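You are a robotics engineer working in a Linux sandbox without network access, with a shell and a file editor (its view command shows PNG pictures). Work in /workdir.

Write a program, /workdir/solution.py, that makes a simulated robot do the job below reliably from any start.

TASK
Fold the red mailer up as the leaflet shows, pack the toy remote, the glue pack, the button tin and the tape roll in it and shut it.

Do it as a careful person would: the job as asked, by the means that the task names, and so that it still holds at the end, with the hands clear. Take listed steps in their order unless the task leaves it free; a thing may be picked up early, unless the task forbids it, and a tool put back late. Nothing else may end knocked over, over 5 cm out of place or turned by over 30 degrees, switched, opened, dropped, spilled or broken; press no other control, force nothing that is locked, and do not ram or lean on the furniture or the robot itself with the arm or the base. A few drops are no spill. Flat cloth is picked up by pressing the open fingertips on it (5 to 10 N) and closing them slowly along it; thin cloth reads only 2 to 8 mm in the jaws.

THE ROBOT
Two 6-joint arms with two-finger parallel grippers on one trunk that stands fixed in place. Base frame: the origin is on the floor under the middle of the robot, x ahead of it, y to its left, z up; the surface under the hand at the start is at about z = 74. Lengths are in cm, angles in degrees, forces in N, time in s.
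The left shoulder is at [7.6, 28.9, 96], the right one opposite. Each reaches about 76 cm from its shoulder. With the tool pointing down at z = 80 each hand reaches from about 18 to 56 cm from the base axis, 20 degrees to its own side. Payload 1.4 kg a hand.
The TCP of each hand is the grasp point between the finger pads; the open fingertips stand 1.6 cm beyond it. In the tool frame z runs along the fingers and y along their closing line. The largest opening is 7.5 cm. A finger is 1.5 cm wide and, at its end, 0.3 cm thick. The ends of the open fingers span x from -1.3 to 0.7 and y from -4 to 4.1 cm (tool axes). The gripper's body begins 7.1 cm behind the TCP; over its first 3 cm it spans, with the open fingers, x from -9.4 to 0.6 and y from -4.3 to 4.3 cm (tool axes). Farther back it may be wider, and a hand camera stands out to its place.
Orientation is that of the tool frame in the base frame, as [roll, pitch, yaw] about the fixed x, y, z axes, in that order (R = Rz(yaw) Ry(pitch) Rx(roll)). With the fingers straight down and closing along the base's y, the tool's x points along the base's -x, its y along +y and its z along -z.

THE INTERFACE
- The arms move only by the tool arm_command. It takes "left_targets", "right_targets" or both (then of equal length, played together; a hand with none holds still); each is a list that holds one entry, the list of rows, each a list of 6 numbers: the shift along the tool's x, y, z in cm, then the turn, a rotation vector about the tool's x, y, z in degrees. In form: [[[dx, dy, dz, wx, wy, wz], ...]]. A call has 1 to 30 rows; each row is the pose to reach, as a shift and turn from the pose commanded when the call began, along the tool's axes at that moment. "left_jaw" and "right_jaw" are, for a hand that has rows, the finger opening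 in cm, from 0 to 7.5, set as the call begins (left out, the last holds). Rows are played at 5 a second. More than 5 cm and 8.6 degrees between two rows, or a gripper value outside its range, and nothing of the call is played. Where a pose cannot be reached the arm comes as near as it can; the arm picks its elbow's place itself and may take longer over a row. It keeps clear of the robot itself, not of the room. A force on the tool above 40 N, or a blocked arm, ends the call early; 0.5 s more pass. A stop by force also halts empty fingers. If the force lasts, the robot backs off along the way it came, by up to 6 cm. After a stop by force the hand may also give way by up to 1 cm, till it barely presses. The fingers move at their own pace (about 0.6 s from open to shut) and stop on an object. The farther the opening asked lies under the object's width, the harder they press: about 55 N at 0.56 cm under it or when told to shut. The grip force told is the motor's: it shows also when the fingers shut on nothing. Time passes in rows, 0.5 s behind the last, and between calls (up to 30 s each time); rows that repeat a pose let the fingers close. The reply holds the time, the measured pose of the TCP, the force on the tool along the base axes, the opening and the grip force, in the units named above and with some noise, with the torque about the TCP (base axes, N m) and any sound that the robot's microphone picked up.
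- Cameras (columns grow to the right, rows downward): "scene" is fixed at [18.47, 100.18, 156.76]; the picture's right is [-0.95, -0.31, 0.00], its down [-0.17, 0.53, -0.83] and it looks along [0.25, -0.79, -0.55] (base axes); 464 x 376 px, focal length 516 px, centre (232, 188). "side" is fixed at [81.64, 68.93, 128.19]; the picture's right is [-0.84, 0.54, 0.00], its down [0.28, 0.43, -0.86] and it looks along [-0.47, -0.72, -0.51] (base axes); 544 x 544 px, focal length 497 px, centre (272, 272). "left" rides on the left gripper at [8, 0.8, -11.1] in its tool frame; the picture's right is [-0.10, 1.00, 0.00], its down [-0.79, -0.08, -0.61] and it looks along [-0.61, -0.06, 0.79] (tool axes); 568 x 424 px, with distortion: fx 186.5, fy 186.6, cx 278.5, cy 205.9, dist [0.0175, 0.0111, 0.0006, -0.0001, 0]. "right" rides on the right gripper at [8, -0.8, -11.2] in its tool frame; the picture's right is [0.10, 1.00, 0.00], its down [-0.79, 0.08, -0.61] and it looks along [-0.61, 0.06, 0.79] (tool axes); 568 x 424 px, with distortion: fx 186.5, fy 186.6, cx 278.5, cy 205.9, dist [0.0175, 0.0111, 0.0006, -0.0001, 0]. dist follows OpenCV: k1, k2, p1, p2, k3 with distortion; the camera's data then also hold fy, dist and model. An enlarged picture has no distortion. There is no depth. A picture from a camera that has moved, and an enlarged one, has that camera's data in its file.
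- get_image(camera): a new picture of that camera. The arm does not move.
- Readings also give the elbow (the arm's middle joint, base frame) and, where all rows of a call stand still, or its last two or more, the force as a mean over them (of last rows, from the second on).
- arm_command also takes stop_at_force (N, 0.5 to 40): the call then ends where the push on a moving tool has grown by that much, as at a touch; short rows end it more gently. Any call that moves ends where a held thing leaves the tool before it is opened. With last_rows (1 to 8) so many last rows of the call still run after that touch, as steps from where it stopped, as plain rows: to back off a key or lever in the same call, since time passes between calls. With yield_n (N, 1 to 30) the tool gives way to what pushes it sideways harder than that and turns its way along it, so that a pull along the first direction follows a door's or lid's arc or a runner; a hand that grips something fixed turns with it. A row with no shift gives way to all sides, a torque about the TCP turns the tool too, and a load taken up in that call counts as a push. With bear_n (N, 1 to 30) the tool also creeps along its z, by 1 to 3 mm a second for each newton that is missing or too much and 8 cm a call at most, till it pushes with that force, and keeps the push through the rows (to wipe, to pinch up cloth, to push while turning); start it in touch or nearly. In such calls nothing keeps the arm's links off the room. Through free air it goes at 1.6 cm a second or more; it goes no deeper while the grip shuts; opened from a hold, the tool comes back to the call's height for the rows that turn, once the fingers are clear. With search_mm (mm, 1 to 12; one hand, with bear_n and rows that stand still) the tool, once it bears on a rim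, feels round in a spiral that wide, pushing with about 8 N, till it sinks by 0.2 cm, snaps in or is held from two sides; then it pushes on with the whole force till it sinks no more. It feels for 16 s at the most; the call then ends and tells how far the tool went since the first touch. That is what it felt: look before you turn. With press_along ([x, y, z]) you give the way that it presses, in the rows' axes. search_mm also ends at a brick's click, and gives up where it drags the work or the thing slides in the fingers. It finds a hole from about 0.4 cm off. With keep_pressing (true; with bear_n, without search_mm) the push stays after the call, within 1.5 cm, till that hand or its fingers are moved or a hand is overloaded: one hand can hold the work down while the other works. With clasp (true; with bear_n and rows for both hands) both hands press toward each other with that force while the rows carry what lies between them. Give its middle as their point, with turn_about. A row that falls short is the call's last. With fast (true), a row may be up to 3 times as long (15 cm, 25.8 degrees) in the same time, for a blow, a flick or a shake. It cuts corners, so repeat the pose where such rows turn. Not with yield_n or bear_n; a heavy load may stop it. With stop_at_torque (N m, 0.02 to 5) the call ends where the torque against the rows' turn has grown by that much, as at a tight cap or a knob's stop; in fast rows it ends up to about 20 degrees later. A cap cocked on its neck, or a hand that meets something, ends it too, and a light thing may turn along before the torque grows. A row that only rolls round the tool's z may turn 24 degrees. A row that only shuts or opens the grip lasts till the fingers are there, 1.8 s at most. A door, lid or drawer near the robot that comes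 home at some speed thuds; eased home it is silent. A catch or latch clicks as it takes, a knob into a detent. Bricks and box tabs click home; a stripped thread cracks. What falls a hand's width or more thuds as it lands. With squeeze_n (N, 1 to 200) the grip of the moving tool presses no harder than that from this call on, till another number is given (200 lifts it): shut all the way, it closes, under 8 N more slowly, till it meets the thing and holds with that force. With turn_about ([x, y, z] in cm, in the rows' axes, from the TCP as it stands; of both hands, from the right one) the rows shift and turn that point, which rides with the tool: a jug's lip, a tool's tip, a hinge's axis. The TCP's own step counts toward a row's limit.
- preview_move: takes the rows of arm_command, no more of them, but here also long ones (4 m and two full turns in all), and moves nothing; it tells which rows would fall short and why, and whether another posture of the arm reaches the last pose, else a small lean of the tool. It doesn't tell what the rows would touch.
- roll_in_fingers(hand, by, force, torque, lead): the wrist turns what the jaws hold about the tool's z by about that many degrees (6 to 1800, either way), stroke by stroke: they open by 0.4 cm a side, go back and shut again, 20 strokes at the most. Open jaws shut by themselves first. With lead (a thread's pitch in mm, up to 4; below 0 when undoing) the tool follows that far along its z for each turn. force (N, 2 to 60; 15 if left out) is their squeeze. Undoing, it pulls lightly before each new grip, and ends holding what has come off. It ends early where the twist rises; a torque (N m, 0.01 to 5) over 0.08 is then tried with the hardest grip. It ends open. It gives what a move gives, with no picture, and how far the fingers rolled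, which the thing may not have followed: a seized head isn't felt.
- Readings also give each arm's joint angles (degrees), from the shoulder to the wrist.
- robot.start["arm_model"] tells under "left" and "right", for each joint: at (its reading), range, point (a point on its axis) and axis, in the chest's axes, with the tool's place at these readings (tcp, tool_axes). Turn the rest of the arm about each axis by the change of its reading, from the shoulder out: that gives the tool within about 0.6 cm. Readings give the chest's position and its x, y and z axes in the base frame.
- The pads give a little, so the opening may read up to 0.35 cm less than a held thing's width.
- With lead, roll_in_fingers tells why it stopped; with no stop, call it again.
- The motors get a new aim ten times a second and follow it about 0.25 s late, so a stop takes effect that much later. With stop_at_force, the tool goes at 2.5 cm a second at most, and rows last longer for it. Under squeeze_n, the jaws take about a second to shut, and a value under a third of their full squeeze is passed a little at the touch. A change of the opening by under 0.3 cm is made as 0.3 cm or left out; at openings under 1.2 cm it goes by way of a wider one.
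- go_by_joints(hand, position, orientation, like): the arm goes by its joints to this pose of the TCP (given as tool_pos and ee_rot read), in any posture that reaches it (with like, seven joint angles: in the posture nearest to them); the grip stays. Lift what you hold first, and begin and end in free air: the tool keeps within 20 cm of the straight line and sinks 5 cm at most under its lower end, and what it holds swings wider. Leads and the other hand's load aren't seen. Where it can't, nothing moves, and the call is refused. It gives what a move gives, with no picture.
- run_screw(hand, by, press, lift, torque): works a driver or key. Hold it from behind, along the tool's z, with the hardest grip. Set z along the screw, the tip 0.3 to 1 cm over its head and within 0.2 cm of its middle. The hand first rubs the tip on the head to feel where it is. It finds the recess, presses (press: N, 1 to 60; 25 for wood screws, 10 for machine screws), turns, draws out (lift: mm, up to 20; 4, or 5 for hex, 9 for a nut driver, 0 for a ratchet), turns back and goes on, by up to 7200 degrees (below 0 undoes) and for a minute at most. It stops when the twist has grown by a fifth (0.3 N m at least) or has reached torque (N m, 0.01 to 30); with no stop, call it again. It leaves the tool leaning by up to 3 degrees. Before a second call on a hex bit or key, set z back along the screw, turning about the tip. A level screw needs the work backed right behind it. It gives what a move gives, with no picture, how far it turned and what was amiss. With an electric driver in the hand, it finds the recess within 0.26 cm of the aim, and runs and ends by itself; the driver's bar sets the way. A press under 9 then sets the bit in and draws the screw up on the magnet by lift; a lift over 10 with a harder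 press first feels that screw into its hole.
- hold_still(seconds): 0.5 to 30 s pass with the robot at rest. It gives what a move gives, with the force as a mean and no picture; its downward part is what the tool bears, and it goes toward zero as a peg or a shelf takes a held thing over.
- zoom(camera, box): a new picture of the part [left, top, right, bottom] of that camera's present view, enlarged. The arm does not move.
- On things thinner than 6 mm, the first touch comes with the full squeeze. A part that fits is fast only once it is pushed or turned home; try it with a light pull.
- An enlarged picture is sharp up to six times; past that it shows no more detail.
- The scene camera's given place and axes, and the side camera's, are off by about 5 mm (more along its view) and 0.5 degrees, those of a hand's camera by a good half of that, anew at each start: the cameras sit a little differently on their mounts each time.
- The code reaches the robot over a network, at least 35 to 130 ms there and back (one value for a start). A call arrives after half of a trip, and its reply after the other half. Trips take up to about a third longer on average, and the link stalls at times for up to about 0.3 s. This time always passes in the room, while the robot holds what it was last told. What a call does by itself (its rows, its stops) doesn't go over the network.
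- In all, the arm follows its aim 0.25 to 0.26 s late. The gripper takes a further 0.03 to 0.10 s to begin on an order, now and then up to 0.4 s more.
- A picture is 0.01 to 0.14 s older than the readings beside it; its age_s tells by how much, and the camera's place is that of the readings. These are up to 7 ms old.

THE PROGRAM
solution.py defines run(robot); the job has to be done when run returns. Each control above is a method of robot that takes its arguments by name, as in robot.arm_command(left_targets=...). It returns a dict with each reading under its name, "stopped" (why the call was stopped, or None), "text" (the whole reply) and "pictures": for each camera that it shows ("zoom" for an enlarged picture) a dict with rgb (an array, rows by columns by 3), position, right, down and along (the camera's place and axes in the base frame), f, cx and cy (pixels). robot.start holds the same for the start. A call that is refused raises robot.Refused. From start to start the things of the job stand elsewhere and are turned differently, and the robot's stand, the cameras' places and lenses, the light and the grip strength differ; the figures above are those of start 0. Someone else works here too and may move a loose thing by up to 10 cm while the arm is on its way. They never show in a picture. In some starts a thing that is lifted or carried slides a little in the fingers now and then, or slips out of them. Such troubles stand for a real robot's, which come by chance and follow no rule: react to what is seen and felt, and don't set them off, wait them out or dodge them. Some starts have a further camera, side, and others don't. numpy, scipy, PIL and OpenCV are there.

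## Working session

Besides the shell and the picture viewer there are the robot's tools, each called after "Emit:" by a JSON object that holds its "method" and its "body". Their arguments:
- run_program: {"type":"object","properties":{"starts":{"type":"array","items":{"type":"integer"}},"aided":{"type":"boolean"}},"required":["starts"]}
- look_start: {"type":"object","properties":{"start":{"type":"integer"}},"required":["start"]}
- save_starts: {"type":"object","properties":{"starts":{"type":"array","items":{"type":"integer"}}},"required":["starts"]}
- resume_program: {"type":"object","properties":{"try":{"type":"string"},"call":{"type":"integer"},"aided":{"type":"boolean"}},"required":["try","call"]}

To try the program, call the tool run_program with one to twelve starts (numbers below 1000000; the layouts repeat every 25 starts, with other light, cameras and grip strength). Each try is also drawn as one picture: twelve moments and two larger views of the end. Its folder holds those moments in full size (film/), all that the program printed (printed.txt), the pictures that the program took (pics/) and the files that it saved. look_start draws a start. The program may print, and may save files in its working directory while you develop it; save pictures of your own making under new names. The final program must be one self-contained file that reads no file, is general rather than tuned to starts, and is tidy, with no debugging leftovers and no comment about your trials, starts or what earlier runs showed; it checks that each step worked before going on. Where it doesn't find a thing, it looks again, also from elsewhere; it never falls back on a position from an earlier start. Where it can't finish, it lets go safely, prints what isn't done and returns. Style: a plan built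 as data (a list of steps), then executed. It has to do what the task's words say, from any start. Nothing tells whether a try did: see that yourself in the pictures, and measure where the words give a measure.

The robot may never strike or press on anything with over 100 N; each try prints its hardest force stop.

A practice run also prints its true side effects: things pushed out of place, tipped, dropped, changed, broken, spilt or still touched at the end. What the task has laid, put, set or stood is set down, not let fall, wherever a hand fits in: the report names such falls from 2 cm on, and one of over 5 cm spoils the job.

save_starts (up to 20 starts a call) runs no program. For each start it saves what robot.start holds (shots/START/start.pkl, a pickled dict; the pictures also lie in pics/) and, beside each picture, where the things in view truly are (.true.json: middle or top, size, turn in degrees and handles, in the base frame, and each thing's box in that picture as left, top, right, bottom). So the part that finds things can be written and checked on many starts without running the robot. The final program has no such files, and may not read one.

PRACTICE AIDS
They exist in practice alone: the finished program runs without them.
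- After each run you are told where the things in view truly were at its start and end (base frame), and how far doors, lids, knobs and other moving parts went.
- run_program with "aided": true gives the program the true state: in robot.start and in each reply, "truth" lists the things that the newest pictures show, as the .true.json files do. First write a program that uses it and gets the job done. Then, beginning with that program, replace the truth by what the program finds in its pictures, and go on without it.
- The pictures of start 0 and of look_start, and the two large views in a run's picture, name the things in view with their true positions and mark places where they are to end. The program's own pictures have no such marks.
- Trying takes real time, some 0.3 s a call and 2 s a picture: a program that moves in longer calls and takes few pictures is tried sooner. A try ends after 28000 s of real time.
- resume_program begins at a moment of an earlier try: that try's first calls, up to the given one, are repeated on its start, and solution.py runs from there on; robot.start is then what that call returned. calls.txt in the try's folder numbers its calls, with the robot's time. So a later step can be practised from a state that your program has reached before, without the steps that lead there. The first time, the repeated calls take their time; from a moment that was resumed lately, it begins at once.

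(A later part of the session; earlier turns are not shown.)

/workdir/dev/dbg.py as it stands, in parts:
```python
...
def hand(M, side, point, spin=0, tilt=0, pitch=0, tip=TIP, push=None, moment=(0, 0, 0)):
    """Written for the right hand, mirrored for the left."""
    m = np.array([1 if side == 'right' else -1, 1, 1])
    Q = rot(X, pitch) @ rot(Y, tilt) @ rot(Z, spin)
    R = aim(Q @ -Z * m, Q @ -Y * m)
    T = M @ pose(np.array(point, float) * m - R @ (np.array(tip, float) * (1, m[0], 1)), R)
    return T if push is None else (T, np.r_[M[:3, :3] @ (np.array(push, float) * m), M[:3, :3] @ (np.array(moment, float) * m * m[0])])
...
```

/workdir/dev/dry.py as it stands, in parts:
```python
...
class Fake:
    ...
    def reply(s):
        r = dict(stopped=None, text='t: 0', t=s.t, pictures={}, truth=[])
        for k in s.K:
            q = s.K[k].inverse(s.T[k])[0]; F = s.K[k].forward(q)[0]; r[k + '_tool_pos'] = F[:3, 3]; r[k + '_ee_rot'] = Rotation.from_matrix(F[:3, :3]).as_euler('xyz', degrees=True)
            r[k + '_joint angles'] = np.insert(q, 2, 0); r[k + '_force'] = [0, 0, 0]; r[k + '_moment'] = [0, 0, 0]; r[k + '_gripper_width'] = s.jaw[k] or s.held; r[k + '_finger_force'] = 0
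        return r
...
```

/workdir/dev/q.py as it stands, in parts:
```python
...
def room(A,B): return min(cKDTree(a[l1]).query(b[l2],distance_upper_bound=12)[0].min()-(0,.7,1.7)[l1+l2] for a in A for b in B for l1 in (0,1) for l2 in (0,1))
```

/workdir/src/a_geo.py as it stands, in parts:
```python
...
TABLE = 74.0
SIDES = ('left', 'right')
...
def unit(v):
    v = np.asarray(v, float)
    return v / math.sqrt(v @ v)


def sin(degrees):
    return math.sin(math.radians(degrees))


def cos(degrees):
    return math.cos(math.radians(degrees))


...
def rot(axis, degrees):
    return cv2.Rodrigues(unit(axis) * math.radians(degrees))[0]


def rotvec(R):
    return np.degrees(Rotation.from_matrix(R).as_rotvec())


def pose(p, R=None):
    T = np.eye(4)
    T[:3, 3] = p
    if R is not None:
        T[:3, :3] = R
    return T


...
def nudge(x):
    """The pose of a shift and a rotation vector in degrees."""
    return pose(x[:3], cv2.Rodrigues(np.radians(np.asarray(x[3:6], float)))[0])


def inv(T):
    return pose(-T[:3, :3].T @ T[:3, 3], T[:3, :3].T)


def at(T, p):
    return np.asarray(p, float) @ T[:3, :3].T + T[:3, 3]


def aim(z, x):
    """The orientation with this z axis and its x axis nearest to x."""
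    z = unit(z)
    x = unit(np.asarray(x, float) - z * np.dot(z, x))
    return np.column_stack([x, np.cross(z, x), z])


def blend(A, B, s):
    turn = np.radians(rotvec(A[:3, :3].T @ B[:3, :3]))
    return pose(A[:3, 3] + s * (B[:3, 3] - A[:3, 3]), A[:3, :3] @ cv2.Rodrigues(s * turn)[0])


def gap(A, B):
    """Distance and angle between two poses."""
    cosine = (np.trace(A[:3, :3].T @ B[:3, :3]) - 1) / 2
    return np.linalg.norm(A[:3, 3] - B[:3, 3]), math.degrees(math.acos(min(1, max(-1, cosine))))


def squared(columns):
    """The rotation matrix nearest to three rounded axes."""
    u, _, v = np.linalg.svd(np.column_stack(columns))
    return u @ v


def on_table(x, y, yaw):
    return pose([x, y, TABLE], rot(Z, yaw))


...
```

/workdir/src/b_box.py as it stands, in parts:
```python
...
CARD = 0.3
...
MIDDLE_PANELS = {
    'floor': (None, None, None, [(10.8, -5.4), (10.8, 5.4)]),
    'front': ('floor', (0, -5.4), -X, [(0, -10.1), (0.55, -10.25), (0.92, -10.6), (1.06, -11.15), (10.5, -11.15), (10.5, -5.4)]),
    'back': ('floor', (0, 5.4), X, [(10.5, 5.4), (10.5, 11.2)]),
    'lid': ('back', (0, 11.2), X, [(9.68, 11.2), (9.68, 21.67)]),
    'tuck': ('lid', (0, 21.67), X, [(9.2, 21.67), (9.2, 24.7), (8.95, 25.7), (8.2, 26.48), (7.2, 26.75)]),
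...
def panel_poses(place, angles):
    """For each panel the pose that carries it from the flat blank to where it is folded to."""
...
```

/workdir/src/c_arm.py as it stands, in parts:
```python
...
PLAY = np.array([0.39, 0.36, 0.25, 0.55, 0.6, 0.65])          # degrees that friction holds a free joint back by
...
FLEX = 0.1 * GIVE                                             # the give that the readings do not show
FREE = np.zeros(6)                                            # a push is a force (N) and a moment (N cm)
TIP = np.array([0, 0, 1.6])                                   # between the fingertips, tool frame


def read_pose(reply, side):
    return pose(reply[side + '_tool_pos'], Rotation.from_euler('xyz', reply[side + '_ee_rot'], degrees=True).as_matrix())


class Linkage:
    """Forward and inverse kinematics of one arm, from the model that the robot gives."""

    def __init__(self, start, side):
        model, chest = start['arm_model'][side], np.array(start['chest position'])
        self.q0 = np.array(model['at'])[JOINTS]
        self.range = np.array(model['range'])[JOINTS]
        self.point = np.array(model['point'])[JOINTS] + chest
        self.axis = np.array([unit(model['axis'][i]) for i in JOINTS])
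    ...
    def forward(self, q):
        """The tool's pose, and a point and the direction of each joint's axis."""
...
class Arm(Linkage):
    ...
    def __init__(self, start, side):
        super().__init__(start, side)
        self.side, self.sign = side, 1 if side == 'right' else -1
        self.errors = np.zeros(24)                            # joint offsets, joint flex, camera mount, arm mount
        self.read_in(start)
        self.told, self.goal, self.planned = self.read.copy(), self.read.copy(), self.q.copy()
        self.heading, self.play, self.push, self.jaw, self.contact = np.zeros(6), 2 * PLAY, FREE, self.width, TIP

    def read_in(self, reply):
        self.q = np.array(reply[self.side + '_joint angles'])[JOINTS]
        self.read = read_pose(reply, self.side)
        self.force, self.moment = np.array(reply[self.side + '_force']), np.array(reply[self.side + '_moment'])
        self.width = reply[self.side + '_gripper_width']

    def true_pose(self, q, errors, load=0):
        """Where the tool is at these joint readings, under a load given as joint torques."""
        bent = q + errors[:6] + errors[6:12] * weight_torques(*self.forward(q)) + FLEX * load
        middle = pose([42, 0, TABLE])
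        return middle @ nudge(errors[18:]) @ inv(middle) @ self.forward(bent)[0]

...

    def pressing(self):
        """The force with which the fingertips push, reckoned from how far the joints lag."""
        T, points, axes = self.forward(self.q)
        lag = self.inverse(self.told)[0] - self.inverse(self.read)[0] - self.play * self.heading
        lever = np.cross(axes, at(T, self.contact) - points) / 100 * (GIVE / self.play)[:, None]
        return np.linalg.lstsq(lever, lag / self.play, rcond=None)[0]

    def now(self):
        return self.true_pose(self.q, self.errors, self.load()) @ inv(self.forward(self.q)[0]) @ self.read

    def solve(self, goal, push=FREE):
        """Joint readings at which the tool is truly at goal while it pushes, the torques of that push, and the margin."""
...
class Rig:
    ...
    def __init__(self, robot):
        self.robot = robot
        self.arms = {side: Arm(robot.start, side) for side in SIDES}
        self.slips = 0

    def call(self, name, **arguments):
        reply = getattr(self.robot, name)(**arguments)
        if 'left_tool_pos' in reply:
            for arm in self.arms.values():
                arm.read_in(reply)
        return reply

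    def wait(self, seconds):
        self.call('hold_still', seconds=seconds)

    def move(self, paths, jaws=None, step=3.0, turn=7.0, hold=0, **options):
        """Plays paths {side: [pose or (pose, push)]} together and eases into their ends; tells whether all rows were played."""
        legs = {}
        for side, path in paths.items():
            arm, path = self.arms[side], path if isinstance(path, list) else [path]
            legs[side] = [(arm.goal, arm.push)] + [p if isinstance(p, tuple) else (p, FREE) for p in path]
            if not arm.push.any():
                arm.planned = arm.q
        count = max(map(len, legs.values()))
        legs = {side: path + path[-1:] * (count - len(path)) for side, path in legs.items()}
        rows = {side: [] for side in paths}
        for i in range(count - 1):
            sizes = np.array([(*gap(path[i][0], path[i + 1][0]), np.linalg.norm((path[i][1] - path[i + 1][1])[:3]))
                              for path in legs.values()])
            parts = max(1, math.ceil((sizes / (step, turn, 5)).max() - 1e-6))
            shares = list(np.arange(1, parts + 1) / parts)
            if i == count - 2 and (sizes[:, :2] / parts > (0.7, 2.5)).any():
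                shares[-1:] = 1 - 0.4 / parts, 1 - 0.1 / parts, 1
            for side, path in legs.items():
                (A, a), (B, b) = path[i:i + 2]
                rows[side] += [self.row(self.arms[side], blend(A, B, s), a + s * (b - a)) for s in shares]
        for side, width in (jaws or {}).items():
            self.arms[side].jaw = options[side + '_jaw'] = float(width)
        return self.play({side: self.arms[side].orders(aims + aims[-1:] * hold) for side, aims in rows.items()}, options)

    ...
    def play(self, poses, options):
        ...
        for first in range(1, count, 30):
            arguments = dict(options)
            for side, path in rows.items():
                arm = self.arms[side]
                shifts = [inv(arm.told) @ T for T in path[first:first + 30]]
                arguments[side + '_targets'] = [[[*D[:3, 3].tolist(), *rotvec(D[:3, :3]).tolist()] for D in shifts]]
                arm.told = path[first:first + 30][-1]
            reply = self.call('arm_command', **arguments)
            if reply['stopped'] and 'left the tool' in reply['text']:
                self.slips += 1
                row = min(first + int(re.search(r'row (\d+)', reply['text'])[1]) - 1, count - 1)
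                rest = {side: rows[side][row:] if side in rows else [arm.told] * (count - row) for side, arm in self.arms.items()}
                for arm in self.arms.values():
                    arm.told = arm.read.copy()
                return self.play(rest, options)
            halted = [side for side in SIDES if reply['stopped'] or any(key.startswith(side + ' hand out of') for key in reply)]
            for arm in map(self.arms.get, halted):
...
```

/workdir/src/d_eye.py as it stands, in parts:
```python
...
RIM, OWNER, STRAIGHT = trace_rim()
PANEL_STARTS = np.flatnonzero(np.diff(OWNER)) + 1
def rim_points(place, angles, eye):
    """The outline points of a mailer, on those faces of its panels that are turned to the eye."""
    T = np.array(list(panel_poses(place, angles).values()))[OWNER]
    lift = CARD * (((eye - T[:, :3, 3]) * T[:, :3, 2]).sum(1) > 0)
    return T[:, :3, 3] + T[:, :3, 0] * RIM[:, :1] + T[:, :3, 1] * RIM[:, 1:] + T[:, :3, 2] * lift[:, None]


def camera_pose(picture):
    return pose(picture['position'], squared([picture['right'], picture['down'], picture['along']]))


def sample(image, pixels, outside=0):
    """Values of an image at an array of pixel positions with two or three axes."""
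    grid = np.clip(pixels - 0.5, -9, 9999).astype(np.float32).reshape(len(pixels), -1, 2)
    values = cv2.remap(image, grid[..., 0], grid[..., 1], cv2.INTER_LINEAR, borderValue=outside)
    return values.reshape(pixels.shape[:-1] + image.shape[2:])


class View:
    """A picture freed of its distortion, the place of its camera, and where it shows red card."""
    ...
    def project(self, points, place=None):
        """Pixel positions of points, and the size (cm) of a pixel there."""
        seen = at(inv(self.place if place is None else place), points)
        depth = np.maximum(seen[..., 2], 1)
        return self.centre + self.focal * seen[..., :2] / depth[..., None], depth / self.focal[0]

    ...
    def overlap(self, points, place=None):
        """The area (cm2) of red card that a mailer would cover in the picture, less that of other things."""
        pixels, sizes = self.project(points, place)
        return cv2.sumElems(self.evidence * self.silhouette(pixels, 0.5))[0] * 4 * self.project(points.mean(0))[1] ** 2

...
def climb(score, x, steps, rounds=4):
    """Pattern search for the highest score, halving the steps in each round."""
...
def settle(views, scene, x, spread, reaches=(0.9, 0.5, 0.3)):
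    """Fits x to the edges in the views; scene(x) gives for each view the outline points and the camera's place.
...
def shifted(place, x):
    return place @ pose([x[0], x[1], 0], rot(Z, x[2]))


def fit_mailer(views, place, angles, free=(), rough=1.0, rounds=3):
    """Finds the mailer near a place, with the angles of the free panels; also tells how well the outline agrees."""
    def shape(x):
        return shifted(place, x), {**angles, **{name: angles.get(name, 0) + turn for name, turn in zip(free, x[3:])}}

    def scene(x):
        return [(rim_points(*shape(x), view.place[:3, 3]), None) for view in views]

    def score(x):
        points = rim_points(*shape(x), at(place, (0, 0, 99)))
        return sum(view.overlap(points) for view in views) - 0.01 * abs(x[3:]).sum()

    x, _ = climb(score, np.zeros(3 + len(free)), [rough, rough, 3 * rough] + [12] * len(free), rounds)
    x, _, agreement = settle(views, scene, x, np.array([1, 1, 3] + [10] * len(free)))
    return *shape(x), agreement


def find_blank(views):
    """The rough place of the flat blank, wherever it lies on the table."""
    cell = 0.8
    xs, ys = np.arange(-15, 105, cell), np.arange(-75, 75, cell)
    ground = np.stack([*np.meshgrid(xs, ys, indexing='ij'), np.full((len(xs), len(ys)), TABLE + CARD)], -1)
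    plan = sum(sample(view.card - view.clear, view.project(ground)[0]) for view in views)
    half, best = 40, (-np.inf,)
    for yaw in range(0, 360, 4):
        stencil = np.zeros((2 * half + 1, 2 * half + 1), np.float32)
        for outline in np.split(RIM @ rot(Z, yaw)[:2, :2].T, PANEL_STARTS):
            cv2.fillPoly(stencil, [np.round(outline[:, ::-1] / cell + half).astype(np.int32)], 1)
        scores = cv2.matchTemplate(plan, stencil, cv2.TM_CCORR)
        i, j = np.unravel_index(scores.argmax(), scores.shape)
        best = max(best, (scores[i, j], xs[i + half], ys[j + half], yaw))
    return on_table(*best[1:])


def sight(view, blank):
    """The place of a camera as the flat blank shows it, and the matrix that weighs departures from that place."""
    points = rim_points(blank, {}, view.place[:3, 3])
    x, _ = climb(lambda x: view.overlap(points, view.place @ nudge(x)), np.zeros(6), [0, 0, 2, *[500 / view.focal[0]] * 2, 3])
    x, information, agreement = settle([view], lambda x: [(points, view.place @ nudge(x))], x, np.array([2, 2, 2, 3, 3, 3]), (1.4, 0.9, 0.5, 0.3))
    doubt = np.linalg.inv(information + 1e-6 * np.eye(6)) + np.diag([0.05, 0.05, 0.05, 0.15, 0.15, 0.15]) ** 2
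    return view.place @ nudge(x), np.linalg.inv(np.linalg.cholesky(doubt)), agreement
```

```bash
cd /workdir; cp -r dev dev_old_069; cp -r src src_old_069; python3 - <<'EOF'
s=open('src/c_arm.py').read()
s=s.replace('''FREE = np.zeros(6)                                            # a push is a force (N) and a moment (N cm)
TIP = np.array([0, 0, 1.6])                                   # between the fingertips, tool frame
''','''TIP = np.array([0, 0, 1.6])                                   # between the fingertips, tool frame
FREE = np.zeros(6)                                            # a push: force (N) and moment about TIP (N cm), base axes
USUAL_ERRORS = np.r_[np.zeros(6), 0, 0.09, 0, 0.7, 1.2, 0, np.zeros(12)]


class Failed(Exception):
    """A step did not work."""


def need(condition, complaint):
    if not condition:
        raise Failed(complaint)
''')
s=s.replace("self.errors = np.zeros(24)                            #","self.errors = USUAL_ERRORS                            #")
s=s.replace('''        self.told, self.goal, self.planned = self.read.copy(), self.read.copy(), self.q.copy()
        self.heading, self.play, self.push, self.jaw, self.contact = np.zeros(6), 2 * PLAY, FREE, self.width, TIP
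''','''        self.mount = inv(self.read) @ camera_pose(start['pictures'][side])
        self.heading, self.play, self.told = np.zeros(6), 2 * PLAY, self.read
        self.goal, self.push, self.planned = self.now(), FREE, self.q
''')
s=s.replace('''        self.force, self.moment = np.array(reply[self.side + '_force']), np.array(reply[self.side + '_moment'])
''','')
i=s.index('    def pressing(self)'); j=s.index('    def now(self)'); s=s[:i]+s[j:]
s=s.replace('at(T, self.contact)','at(T, TIP)')
s=s.replace('''class Linkage:''','''def camera_pose(picture):
    return pose(picture['position'], squared([picture['right'], picture['down'], picture['along']]))


class Linkage:''')
s=s.replace("        self.slips = 0\n","        self.clicks, self.in_step = 0, True\n")
s=s.replace('''                arm.read_in(reply)
        return reply''','''                arm.read_in(reply)
        self.clicks += str(reply.get('heard', '')).count('click')
        return reply''')
s=s.replace(" together and eases into their ends; tells whether all rows were played."," together and eases into their ends.")
s=s.replace("            self.arms[side].jaw = options[side + '_jaw'] = float(width)\n        return self.play(","            options[side + '_jaw'] = float(width)\n        self.play(")
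i=s.index("            if reply['stopped'] and 'left the tool'")
s=s[:i]+'''            short = 'out of reach' in reply['text']
            if reply['stopped'] and 'left the tool' in reply['text'] and not short:
                row = min(first + int(re.search(r'row (\\d+)', reply['text'])[1]) - 1, count - 1)
                rest = {side: rows[side][row:] if side in rows else [arm.told] * (count - row) for side, arm in self.arms.items()}
                for arm in self.arms.values():
                    arm.told = arm.read
                return self.play(rest, options)
            if reply['stopped'] or short:
                for arm in map(self.arms.get, SIDES if reply['stopped'] else rows):
                    arm.told = arm.read
                    arm.goal, arm.push, arm.planned = arm.now(), FREE, arm.q
                self.in_step = bool(reply['stopped'])
                raise Failed('an arm was stopped on its way')
'''
open('src/c_arm.py','w').write(s)
s=open('src/d_eye.py').read()
s=s.replace('''def camera_pose(picture):
    return pose(picture['position'], squared([picture['right'], picture['down'], picture['along']]))


''','')
i=s.index('def fit_mailer'); j=s.index('def find_blank')
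s=s[:i]+'''def fit_mailer(views, place, angles, loose=(), unknown=(), rough=0.5):
    """Finds the mailer near a place, with the angles of its loose panels, of which the unknown ones may be far off.

    Also tells how well the outline agrees with the pictures."""
    free = [*unknown, *(name for name in loose if name not in unknown)]

    def shape(x):
        return shifted(place, x), {**angles, **{name: angles.get(name, 0) + turn for name, turn in zip(free, x[3:])}}

    def scene(x):
        return [(rim_points(*shape(x), view.place[:3, 3]), None) for view in views]

    def score(x):
        points = rim_points(*shape(x), at(place, (0, 0, 99)))
        return sum(view.overlap(points) for view in views) - 0.02 * abs(x[3:]).sum()

    steps = [rough, rough, 3 * rough] + [16 if name in unknown else 6 for name in free]
    x, _ = climb(score, np.zeros(len(steps)), steps, 3 if rough < 1 else 5)
    x, _, agreement = settle(views, scene, x, np.array([1, 1, 3] + [6] * len(free)))
    return *shape(x), agreement


'''+s[j:]
s=s.replace('''    """The place of a camera as the flat blank shows it, and the matrix that weighs departures from that place."""''','''    """The place of a camera as seen from the flat blank, the matrix that weighs departures from it, and the agreement."""''')
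s=s.replace("return view.place @ nudge(x), np.linalg.inv(","return inv(blank) @ view.place @ nudge(x), np.linalg.inv(")
open('src/d_eye.py','w').write(s)
EOF
grep -n "heard" runs/057_start9/printed.txt | head -2
cat > src/e_job.py <<'EOF'

# ---------------------------------------------------------------- the job's state

OTHER = {'left': 'right', 'right': 'left'}
CAMERAS = ('scene', *SIDES)


class Job(Rig):
    """The robot, and what it knows of the mailer, the table and the goods."""

    def __init__(self, robot):
        super().__init__(robot)
        self.scene_picture, self.scene_errors = robot.start['pictures']['scene'], np.zeros(6)
        self.place = on_table(40, 0, -90)                     # the mailer's frame
        self.angles, self.loose = {}, set()                   # the folds, and those that are not fixed
        self.room = None                                      # how far each spot of the table is from anything else
        self.holder, self.grip = None, {}                     # the hand that holds the front wall, and where
        self.attempt = 0

    def target(self, side, point, spin=0, tilt=0, pitch=0, tip=TIP, push=(0, 0, 0), moment=(0, 0, 0)):
        """A hand's pose and push, given in the mailer's frame for the right hand and mirrored for the left.

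        The hand points down with its camera to the front, is spun about itself, tilted outward and pitched to the front."""
        turn = rot(X, pitch) @ rot(Y, tilt) @ rot(Z, spin)
        return self.aimed(side, point, turn @ -Z, turn @ -Y, tip, push, moment)

    def aimed(self, side, point, z, x, tip=TIP, push=(0, 0, 0), moment=(0, 0, 0)):
        """As target, with the tool's z and x axes given."""
        sign = self.arms[side].sign
        mirror, tip = np.array([sign, 1, 1]), np.multiply(tip, (1, sign, 1))
        R, force = aim(z * mirror, x * mirror), push * mirror
        moment = moment * mirror * sign + np.cross(R @ (tip - TIP), force)
        return self.place @ pose(point * mirror - R @ tip, R), np.append(self.place[:3, :3] @ force, self.place[:3, :3] @ moment)

    def parked(self, side, height=14):
        """Beside the mailer, with a good view of it."""
        return self.target(side, (24, -2, height), 0, 15, 10)

    def park(self, *sides):
        self.move({side: self.parked(side) for side in sides})

    def view(self, camera, picture=None):
        picture = picture or self.call('get_image', camera=camera)['pictures'][camera]
        if camera == 'scene':
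            return View(camera, picture, camera_pose(picture) @ nudge(self.scene_errors))
        arm = self.arms[camera]
        tool = camera_pose(picture) @ inv(arm.mount)
        return View(camera, picture, arm.now() @ inv(arm.read) @ tool @ nudge(arm.errors[12:18]) @ arm.mount)

    def scene_view(self):
        """The scene camera's picture of the mailer and its surroundings, enlarged."""
        whole = self.view('scene', self.scene_picture)
        pixels, sizes = whole.project(rim_points(self.place, self.angles, whole.place[:3, 3]))
        margin, size = 8 / sizes.mean(), np.array(whole.card.shape[::-1])
        low, high = np.clip(pixels.min(0) - margin, 0, size - 40), np.clip(pixels.max(0) + margin, 40, size)
        picture = self.call('zoom', camera='scene', box=[int(value) for value in (*low, *high)])['pictures']['zoom']
        turn = camera_pose(self.scene_picture)
        return View('scene', picture, turn @ nudge(self.scene_errors) @ inv(turn) @ camera_pose(picture))

    def locate(self, *unknown):
        """Looks where the mailer is and how its loose panels stand; the unknown ones may have turned far."""
        self.loose |= set(unknown)
        views = [self.scene_view(), *map(self.view, SIDES)]
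        for rough in (0.5, 4):
            place, angles, agreement = fit_mailer(views, self.place, self.angles, sorted(self.loose), unknown, rough)
            if agreement > 0.6:
                break
        need(agreement > 0.45, 'the mailer is not seen as expected')
        self.place, self.angles = place, angles
        return views


# ---------------------------------------------------------------- getting ready

LOOKOUTS = [((22, -2, 16), 0, 10, 15), ((14, 6, 8), 0, 32, 0), ((13, -7, 7), 0, 34, -6), ((13, -2, 9), -35, 8, 8),
            ((12, 1, 12), 0, 12, 50), ((12, -4, 9), 40, 5, 20), ((11, -8, 8), 90, 38, 28), ((10, -3, 8), 90, 38, -18),
            ((10, 3, 17), 90, 26, 45), ((30, 2, 16), 45, 0, 20), ((24, -2, 14), 0, 15, 10)]
CELL = 0.5
GROUND = np.stack([*np.meshgrid(np.arange(10, 90, CELL), np.arange(-70, 70, CELL), indexing='ij'), np.full((160, 280), TABLE)], -1)


def calibrate(job, sightings):
    """Fits the blank's place and the errors of the arms and cameras to the sightings; returns their misfits."""
    arm_spread = np.r_[[2] * 6, 0.01, 0.05, 0.1, 0.5, 1, 0.01, [0.3] * 6, [0.15] * 3, [0.2] * 3]
    spread = np.r_[3, 3, 5, 0.5, 0.5, 0.9, 0.5, 0.5, 0.5, 0.4, 0.4, 0.4, 1, 1.5, 0.3, arm_spread, arm_spread]

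    def unpack(z):
        shift, scene, trunk, *arms = np.split(z * spread, [3, 9, 15, 39])
        return shifted(job.place, shift), scene, {side: USUAL_ERRORS + own + np.r_[np.zeros(18), trunk] for side, own in zip(SIDES, arms)}

    def misfits(z):
        blank, scene, errors = unpack(z)
        for camera, given, q, seen, weights in sightings:
            if camera == 'scene':
                place = given @ nudge(scene)
            else:
                arm = job.arms[camera]
                place = arm.true_pose(q, errors[camera]) @ given @ nudge(errors[camera][12:18]) @ arm.mount
            off = inv(blank @ seen) @ place
            yield weights @ np.append(off[:3, 3], rotvec(off[:3, :3]))

    z = least_squares(lambda z: np.concatenate([*misfits(z), z]), np.zeros(len(spread)), loss='soft_l1', f_scale=2, max_nfev=15).x
    sizes = [np.linalg.norm(misfit) for misfit in misfits(z)]
    job.place, job.scene_errors, errors = unpack(z)
    for side, arm in job.arms.items():
        arm.errors = errors[side]
        arm.goal = arm.now()
    return sizes


def map_room(job, views):
    """For each spot of the table, its distance from the table's edge and from all things but the blank."""
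    wood, other = np.zeros((2, *GROUND.shape[:2]), np.float32)
    for view in views:
        pixels, sizes = view.project(GROUND)
        weight = sample(view.clear, pixels) * (sizes * view.focal[0] > 4) / np.maximum(sizes, 0.2)
        tint = np.diff(np.log(sample(view.colour, pixels) + 5), axis=2)
        usual = np.median(tint[(weight > 2) & (np.linalg.norm(GROUND - job.place[:3, 3], axis=2) < 28)], axis=0)
        like = np.linalg.norm(tint - usual, axis=2) < 0.16
        wood += weight * like
        other += weight * ~like
    free = (wood > np.maximum(other, 1)).astype(np.uint8)
    cells = (rim_points(job.place, {}, 99 * Z)[:, 1::-1] - GROUND[0, 0, 1::-1]) / CELL
    for outline in np.split(np.round(cells).astype(np.int32), PANEL_STARTS):
        cv2.polylines(cv2.fillPoly(free, [outline], 1), [outline], True, 1, 3)
    job.room = cv2.distanceTransform(cv2.medianBlur(free, 5), cv2.DIST_L2, 5) * CELL


def room_at(job, points):
    return sample(job.room, (points[:, 1::-1] - GROUND[0, 0, 1::-1]) / CELL + 0.5)


def survey(job):
    """Looks at the flat blank from many sides, which shows both where it lies and where the hands truly are."""
    sightings, views = [], []
    for number, lookout in enumerate(LOOKOUTS):
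        blank, job.place = job.place, on_table(39, 0, -90)
        job.move({side: job.target(side, *lookout) for side in SIDES}, dict.fromkeys(SIDES, 0), hold=1)
        pictures = {camera: job.call('get_image', camera=camera)['pictures'][camera] for camera in (SIDES if number else CAMERAS)}
        seen = [job.view(camera, picture) for camera, picture in pictures.items()]
        job.place = blank if number else find_blank(seen)
        for view in seen:
            place, weights, agreement = sight(view, job.place)
            given, arm = camera_pose(pictures[view.camera]), job.arms.get(view.camera)
            if agreement > 0.7:
                given = inv(arm.forward(arm.q)[0]) @ given @ inv(arm.mount) if arm else given
                sightings.append((view.camera, given, arm and arm.q, place, weights))
                views.append((view, place))
        if number == 0:
            need(len(sightings) > 1, 'the blank is not found')
            calibrate(job, sightings)
    misfits = calibrate(job, sightings)
    need(len(sightings) > 1.5 * len(LOOKOUTS) and np.percentile(misfits, 85) < 6, 'the pictures of the blank disagree')
    for view, place in views:
        view.place = job.place @ place
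    map_room(job, [view for view, _ in views])


def best_place(job, points, xs):
    """The place, square before the robot, where the hands reach best and these points of the mailer find room."""
    def cost(x, y, yaw):
        crowding = np.maximum(0, points[:, 2] - room_at(job, at(on_table(x, y, yaw), points)))
        return (x - 39) ** 2 + 0.3 * y ** 2 + 0.1 * (yaw + 90) ** 2 + 40 * crowding.max() ** 2

    return on_table(*min(((x, y, yaw) for x in xs for y in range(-7, 8) for yaw in range(-99, -80, 3)), key=lambda p: cost(*p)))


def square_up(job):
    """Slides the blank with both hands to where it is worked on."""
    wanted = [(u, v, 1.2) for u, v in RIM[::2] if v > -7.5] + [(s * 24, v, 1.5) for s in (-1, 1) for v in (-2, 0, 2)]
    goal = best_place(job, np.array(wanted + [(16, -8, 1.5)]), np.arange(37, 44.1, 0.5))
    for _ in range(7):
        job.locate()
        distance, angle = gap(job.place, goal)
        if distance < 0.9 and angle < 2.5:
            return
        paths = {}
        for side in SIDES:
            down, over = (job.target(side, (8.5, 0, height), 0, 12, 8)[0] for height in (CARD, 5))
            slide = blend(job.place, goal, 1.25) @ inv(job.place)
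            press = np.r_[-7 * Z, 0, 0, 0]
            pull = press + np.r_[2.1 * unit(at(slide @ down, TIP) - at(down, TIP)), 0, 0, 0]
            paths[side] = [over, down, (down, press), (down, pull), (slide @ down, pull), (slide @ down, press), slide @ down, slide @ over]
        job.move({side: path[0] for side, path in paths.items()}, dict.fromkeys(SIDES, 0))
        job.move({side: path[1:] for side, path in paths.items()}, step=1)
        job.place = blend(job.place, goal, 0.75)
        job.move({side: job.target(side, (14, -1, 11), 0, 12, 10) for side in SIDES})
    job.locate()
    need(gap(job.place, goal)[0] < 2, 'the blank does not slide')
EOF
cat > src/f_fold.py <<'EOF'

# ---------------------------------------------------------------- folding the tray
# Panels and points are named as for the right hand.

def panel(name, **angles):
    """The pose of a panel in the mailer's frame at these angles of the folds."""
    def full(name):
        return name if name in MIDDLE_PANELS else 'right ' + name.replace('_', ' ')

    return panel_poses(np.eye(4), {full(key): angle for key, angle in angles.items()})[full(name)]


def spring(angle):
    """The moment (N cm) that holds a long crease when it is first bent to this angle."""
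    return min(0.55 * angle + 5, 1.1 * angle)


def withdrawn(target, distance):
    return target[0] @ pose([0, 0, -distance])


def pinch(job, side, target, what, **options):
    """Shuts the fingers on one layer of card."""
    job.move({side: target}, {side: 0}, hold=3, **options)
    need(0.1 < job.arms[side].width < 0.9, f'the {side} hand missed the {what}')


def on_floor(job, side, height=CARD, force=0, brace=(0, 0)):
    """The shut fingers on the floor panel, braced against the other hand's push."""
    return job.target(side, (-1, -3.5, height), 0, 38, -8, push=(-brace[0], -brace[1], -force))


def pin_floor(job, side):
    if job.holder != 'floor':
        job.move({side: [on_floor(job, side, 9), on_floor(job, side, 1.5)]}, {side: 0})
        job.move({side: [on_floor(job, side), on_floor(job, side, force=20)]}, step=1)
        job.holder = 'floor'


def lift_ear(job, side):
    """Catches the cut edge of the front ear with one fingertip and bends the ear up, so that a finger fits under it."""
    helper, ear, opening, edge, length = OTHER[side], side + ' front ear', 4.5, 15.35, 4.85

    def finger(u, z, inward=0, down=0):
        return job.target(side, (u, -7.4, z), 0, 15, -3, (0, -opening / 2, 1.6), (-inward, 0, -down))

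    def arc(angle, force):
        return finger(edge - length + length * cos(angle), length * sin(angle), force * cos(angle), force * sin(angle) / 2)

    def pinned(brace=0):
        return on_floor(job, helper, force=20, brace=(brace, 0))

    job.move({side: finger(edge + 3, 8)}, {side: opening})
    pin_floor(job, helper)
    for force in (4, 3.5, 4.5, 3, 5, 4, None):
        job.locate(ear)
        if job.angles[ear] > 7:
            return
        need(force, 'the ear stays flat')
        job.move({side: finger(edge + 1.2, 1)})
        job.move({side: [finger(edge + 0.85, 0), finger(edge + 0.75, 0, 0, 1.5), finger(edge, 0, 2, 1.5), finger(edge, 0, force, 1.5),
                         finger(edge, 0, force, 1)], helper: [pinned()] * 3 + [pinned(force / 2)]}, step=0.4, hold=1)
        job.move({side: [arc(angle, force) for angle in (1, 2.5, 5, 9, 14, 20, 26, 32)]}, hold=1)
        job.move({side: [arc(28, 0.5 * force), arc(26, 0), finger(edge + 1.5, 2.5), finger(edge + 3, 6)],
                  helper: [pinned(force / 3), pinned()]}, step=0.8)


def lift_front(job, side):
    """Pinches the lifted ear and bends the front wall up by it, so that a finger fits under the wall."""
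    ear = side + ' front ear'

    def scoop(u, z, force=0):
        return job.target(side, (u, -8.2, z), 0, 36, -5, (0, -1.3, 1.6), (-force, 0, -force))

    def held(wall, angle, share=0):
        T, moment = panel('front_ear', front=wall, front_ear=angle), share * spring(wall) / 2
        return job.aimed(side, at(T, (12.7, -8.2, CARD / 2)), T[:3, :3] @ -X, T[:3, :3] @ -Y,
                         push=moment / 2.8 * np.array([0, sin(wall), cos(wall)]), moment=-moment * X)

    if job.angles.get('front', 0) > 10:
        return
    pin_floor(job, OTHER[side])
    job.move({side: [scoop(18.5, 6), scoop(16.9, 1.8)]}, {side: 2.6})
    job.move({side: [scoop(16.6, 1.5), scoop(16.2, 0.2), scoop(15.6, 0.2, 1), scoop(14.9, 0.2, 1)]}, step=0.4)
    job.move({side: [scoop(14.2, 0.7), held(0, 50)]}, step=0.6)
    pinch(job, side, held(0, 50), 'ear')
    job.move({side: [held(wall, 50 + wall / 2.2, 1) for wall in np.linspace(0, 35, 7)]}, hold=3)
    job.move({side: [held(25, 55, 0.5), held(15, 45), held(15, 35)]})
    job.move({side: [held(15, 35)] * 2 + [withdrawn(held(15, 35), 4), job.target(side, (16, -9, 8), 45, 36, 15)]}, {side: 2.6})
    job.angles.update({'front': 15, ear: 33})
    job.locate('front', ear)
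    need(job.angles['front'] > 8, 'the front wall stays flat')


def on_wall(job, side, angle=89, press=0, moment=0, up=0, brace=(0, 0)):
    """The hand that holds the front wall at an angle, and with it presses the mailer on the table."""
    u, tilt, radius = job.grip[side]
    point = (u, -5.4 - radius * cos(angle), CARD / 2 + radius * sin(angle) + up)
    return job.target(side, point, 90, tilt, 90 - angle, (0.6, 0, 1.6), (-brace[0], brace[1], -press), (-moment, 0, 0))


def scoop_front(job, side):
    """Gets one finger under the front wall, lifts it and shuts on it."""
    helper, pitch = OTHER[side], 30

    def finger(v, z, opening, push=(0, 0), u=5.5):
        return job.target(side, (u, v, z), 90, 44, pitch, (0.6, opening / 2, 1.6), (0, *push))

    def under(angle, opening, depth, share=1):
        force = share * 0.75 * spring(angle) / 5.75
        return finger(-5.4 - 5.75 * cos(angle) + depth * sin(pitch), 5.75 * sin(angle) - depth * cos(pitch), opening,
                      (force * sin(angle), force * cos(angle)))

    pin_floor(job, helper)
    job.move({side: [finger(-10.5, 8, 4, u=12), finger(-11.5, 6, 4), finger(-12.2, 3, 4)]}, {side: 4})
    for _ in range(3):
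        angle = job.angles['front']
        depth, opening = (2.55, 2.8) if angle > 27 else ((5.75 * sin(angle) - 0.5) / cos(pitch), 4)
        job.move({side: [finger(-12.2, 2.2, opening), finger(-11.9, 0.5, opening), under(angle, opening, depth, 0)]}, {side: opening}, step=0.7)
        job.move({side: [under(lifted, opening, depth) for lifted in np.linspace(angle + 8, 60, 5)],
                  helper: on_floor(job, helper, force=20, brace=(0, 3))}, step=0.6, hold=3)
        if angle > 27:
            break
        job.move({side: [under(45, opening, depth, 0.6), under(30, opening, depth, 0.2), under(24, opening, depth, 0), finger(-12.2, 2.2, opening)],
                  helper: on_floor(job, helper, force=20)}, step=0.7)
        job.angles['front'] = 36
        job.locate('front')
    job.grip[side] = (5.5, 44, 3.2)
    pinch(job, side, on_wall(job, side, 60, 3, 35), 'front wall', step=0.6)
    job.move({helper: [on_floor(job, helper), on_floor(job, helper, 11), job.parked(helper)], side: on_wall(job, side, 60, 8, 35)})
    job.holder = side


def stand_front(job, side):
    """Bends the front wall well past upright, so that it springs back to stand by itself."""
    if job.angles['front'] < 55:
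        scoop_front(job, side)
    else:
        hold_wall(job, side)
    top = max(angle for angle in range(90, 143) if angle == 90 or job.arms[side].solve(on_wall(job, side, angle)[0])[2] > 4)
    job.move({side: [on_wall(job, side, angle, 12, spring(angle) + 12 * 3.2 * cos(angle)) for angle in np.linspace(70, top, 6)]})
    job.wait(10)
    job.move({side: [on_wall(job, side, angle, 8, 1.3 * (angle - 84)) for angle in (top - 16, 105, 85)]})
    job.move({side: on_wall(job, side, 85)}, {side: 2.5}, hold=2)
    job.angles.update({'front': 83, side + ' front ear': 3})
    job.locate('front')
    need(job.angles['front'] > 72, 'the front wall does not stand')
    job.move({side: on_wall(job, side, 85)}, hold=1)
    pinch(job, side, on_wall(job, side, 85), 'front wall')
    job.move({side: on_wall(job, side, 88, 8)})
    job.angles['front'] = 88


def hold_wall(job, side, press=8, moment=0):
    """Has this hand hold the front wall, and the other one let go of it."""
    if job.holder != side:
        job.grip[side], angle = (7, 38, 3.2), job.angles['front']
        job.move({side: [on_wall(job, side, angle, up=9), on_wall(job, side, angle, up=4)]}, {side: 3})
        job.move({side: on_wall(job, side, angle)}, step=1.5)
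        pinch(job, side, on_wall(job, side, angle), 'front wall')
        release_wall(job)
    job.move({side: on_wall(job, side, 89, press, moment)})
    job.holder, job.angles['front'] = side, 89


def release_wall(job):
    side, job.holder = job.holder, None
    if side in SIDES:
        job.move({side: on_wall(job, side)})
        job.move({side: [on_wall(job, side)] * 2 + [on_wall(job, side, up=5), on_wall(job, side, up=9),
                                                    job.target(side, (16, -6, 14), 70, 30, 8), job.parked(side)]}, {side: 3})


def fold_front_ear(job, side):
    """Pinches the front ear and bends it far enough to spring back square."""
    ear = side + ' front ear'

    def held(angle, height=2.3, moment=0):
        T = panel('front_ear', front=88, front_ear=angle)
        return job.aimed(side, at(T, (14.3, -5.4 - height, CARD / 2)), T[:3, :3] @ (0.2, 1, 0), T[:3, :3] @ -X, moment=moment * Z)

    hold_wall(job, OTHER[side])
    job.locate(ear)
    start = job.angles[ear] + 11
    job.move({side: held(start, 11)}, {side: 4.5})
    job.move({side: held(start)}, step=2)
    pinch(job, side, held(start), 'front ear')
    job.move({side: [held(angle, moment=angle / 18) for angle in np.linspace(start, 157, 9)]}, turn=8, hold=5)
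    job.move({side: [held(angle) for angle in np.linspace(157, 88, 5)]}, turn=8)
    job.move({side: [held(88), held(88), held(88, 11), job.target(side, (18, 1, 12), 0, 25, 5)]}, {side: 3.5})
    job.angles[ear] = 86
    job.locate(ear)
    need(job.angles[ear] > 72, 'the front ear springs back too far')


def fold_back_ear(job, side):
    """While the other hand lifts the blank, slips the shut fingers under the back ear; then turns the ear over."""
    helper, ear = OTHER[side], side + ' back ear'

    def under(angle, radius=3.4):
        force = min(angle, 150) / 60
        return job.target(side, at(panel('back_ear', back_ear=angle), (10.5 + radius, 7.4, -CARD)), 0, np.interp(angle, (15, 120), (40, 5)),
                          push=(-force * sin(angle), 0, force * cos(angle)))

    hold_wall(job, helper)
    job.move({side: [job.target(side, (17.5, 7.4, 11), 0, 30), job.target(side, (17.5, 7.4, 2), 0, 40)],
              helper: [on_wall(job, helper, 86), on_wall(job, helper, 84, up=3)]}, {side: 0})
    job.move({side: [job.target(side, (16.8, 7.4, 0.7), 0, 40), under(15)]}, step=0.8)
    job.move({helper: [on_wall(job, helper, 84), on_wall(job, helper, 92, 10, 15)]}, step=1)
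    job.move({side: [under(angle) for angle in np.linspace(15, 163, 11)]}, step=1, turn=4, hold=5)
    job.move({side: [under(140), under(115), under(90), under(75), under(75, 9)]}, step=1.5)
    job.park(side)
    job.angles.update({ear: 86, 'front': 91})
    job.locate(ear)
    need(job.angles[ear] > 72, 'the back ear springs back too far')


def on_strip(job, side, u, z, tilt, outward=0, down=0):
    """The fingers at the middle of the strip that makes the side wall."""
    return job.target(side, (u, -0.5, z), 0, tilt, np.interp(u, (14, 19), (33, 0)), push=(outward, 0, -down))


def loosen_strip(job, side):
    """While the other hand lifts the blank, gets under the side strip and bends it up, so that its end stays off the table."""
    helper, folds = OTHER[side], [f'{side} {name}' for name in ('outer', 'top', 'inner')]

    def path(*rows):
        return [on_strip(job, side, *row) for row in rows]

    hold_wall(job, helper)
    job.move({side: path((24.5, 11, 40), (24.5, 2, 40)), helper: [on_wall(job, helper, 86), on_wall(job, helper, 84, up=4)]}, {side: 0})
    job.move({side: path((23.5, 1.2, 40), (21.3, 1.1, 40))}, step=0.8)
    job.move({helper: [on_wall(job, helper, 84), on_wall(job, helper, 90, 12, 10)]}, step=1)
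    job.move({side: path((20.3, 3, 40, -0.3, -1), (19, 4.6, 40, -0.6, -1))}, step=0.8, hold=2)
    job.move({side: path((20.5, 2.5, 40), (21.5, 1.3, 40), (24.5, 1.8, 40), (25, 9, 35))}, step=1.2)
    job.park(side)
    job.angles.update({folds[0]: 10, 'front': 90})
    job.loose |= set(folds)
    job.locate(folds[0])
    need(strip_end(job, side)[2] > 1.2, 'the side strip stays flat')


def strip_end(job, side):
    sign = job.arms[side].sign
    return at(panel_poses(np.eye(4), job.angles)[side + ' inner'], (sign * 22.7, 0, 0)) * (sign, 1, 1)


def on_back_ear(job, side, angle, pitch, press=0, moment=0, brace=0, out=0):
    """The hand that holds the back wall at an angle by its folded ear."""
    _, v, z = at(panel('back', back=angle), (0, 8.1, 2.65)) + out * np.array([0, -sin(pitch), cos(pitch)])
    return job.target(side, (10.5, v, z), 0, 0, pitch, push=(-brace, 0, -press), moment=(moment + press * (v - 5.4), 0, 0))


def take_back_ear(job, side, angle, pitch):
    job.move({side: [on_back_ear(job, side, angle, pitch + 14, out=9), on_back_ear(job, side, angle, pitch + 4, out=4)]}, {side: 3})
    job.move({side: on_back_ear(job, side, angle, pitch)}, step=1.5)
    pinch(job, side, on_back_ear(job, side, angle, pitch), 'back ear')


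def turn_back(job, side, start, end, pitch):
    job.move({side: [on_back_ear(job, side, angle, pitch + angle - start, 8 + angle / 22, 0.6 * spring(angle))
                     for angle in np.linspace(start, end, 8)]}, hold=3)
    job.angles['back'] = end


def raise_back(job, side):
    """One hand turns the back wall half up by its ear, the other takes over and holds it upright."""
    helper = OTHER[side]
    hold_wall(job, helper)
    take_back_ear(job, side, 0, -3)
    turn_back(job, side, 0, 46, -3)
    release_wall(job)
    job.loose |= {'lid', 'tuck'}
    job.locate('back')
    take_back_ear(job, helper, 46, 1)
    job.move({helper: on_back_ear(job, helper, 46, 1, 8, 18), side: on_back_ear(job, side, 46, 43)})
    job.move({side: [on_back_ear(job, side, 46, 43, out=out) for out in (0, 0, 5)] + [job.target(side, (18, -2, 12), 0, 20, 20), job.parked(side)]}, {side: 3})
    turn_back(job, helper, 46, 88, 1)
    job.holder = 'back'
    job.locate('back')
    need(job.angles['back'] > 78, 'the back wall is not upright')


def close_side(job, side):
    """Pushes the side strip up, rolls it over the ears with one finger, pinches the two walls together and seats their tabs."""
    helper, arm = OTHER[side], job.arms[side]

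    def path(*rows):
        return [on_strip(job, side, *row) for row in rows]

    def holding(brace):
        if job.holder == 'back':
            return on_back_ear(job, helper, 88, 43, 12, 32, brace)
        return on_wall(job, helper, 89, 12, 8, brace=(brace, 0))

    job.move({side: path((25, 9, 35), (24.5, 2, 40), (23.5, 1.1, 40), (21.3, 1.1, 40)), helper: holding(0)}, {side: 0}, step=2)
    job.move({side: path((19.5, 3.8, 40, -0.5, -1), (16.6, 6.5, 35, -1.3, -0.9), (13.6, 7.8, 22, -1.5, -0.5), (11.2, 8.4, 8, -1.5)),
              helper: holding(1)}, step=0.8, turn=5)
    job.move({side: path((11, 8.4, 4, -1.5))}, {side: 4}, hold=2)
    job.move({side: path((10.1, 7.6, 0, -1.5, 1.5), (9.75, 6.4, 0, -1.5, 3), (9.75, 4.5, 0, 0.5, 3), (9.75, 2.2, 0, 1.5, 2.5),
                         (9.75, 1, 0, 2, 1.5))}, step=0.7, turn=5, hold=2)
    for squeeze in (10, 25, 200):
        job.move({side: path((10.45, 1, 0)), helper: holding(0)}, {side: 0}, step=0.25, hold=5, squeeze_n=squeeze)
        if arm.width < 1.15:
            break
    job.move({side: path((10.45, 1, 0))}, {side: 3}, hold=2, squeeze_n=200)
    job.move({side: path((10.45, 8.5, 0))}, step=2)
    job.move({side: path((10.35, 8.5, 0))}, {side: 0}, hold=2)
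    job.move({side: path((10.35, 6.2, 0), (10.35, 6.15, 0, 0, 7))}, step=0.7, hold=3)
    job.move({side: path((10.35, 6.2, 0), (10.35, 9, 0))}, step=1)
    job.move({side: [job.target(side, (17, -3, 12), 0, 12, 25), job.parked(side)]})
    shut = {f'{side} {name}': angle for name, angle in SIDE_WALL.items()}
    job.angles.update(shut, front=90, back=90)
    job.loose -= set(shut)
    job.locate(side + ' outer')
    need(job.angles[side + ' outer'] > 82, 'the side wall springs open')
    job.angles.update(shut)
    job.loose -= set(shut)


def leave_back(job, side):
    """This hand takes the front wall, and the other lets go of the back ear."""
    helper = OTHER[side]
    job.holder = None
    hold_wall(job, side, 12, 8)
    job.move({helper: on_back_ear(job, helper, 88, 43)})
    job.move({helper: [on_back_ear(job, helper, 88, 43, out=out) for out in (0, 0, 6)] + [job.target(helper, (19, -2, 12), 0, 20, 25), job.parked(helper)]}, {helper: 3})
    job.locate()


def finish_tray(job):
    release_wall(job)
    job.angles.update(front=90, back=90)
    job.loose -= {'front', 'back'}
    job.locate()


SIDE_WALL = {'front ear': 90, 'back ear': 90, 'outer': 90, 'top': 82, 'inner': 98}
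EOF
```

```text
1:  !! call 169 heard: click, click
18:  !! call 194 heard: click, click
```

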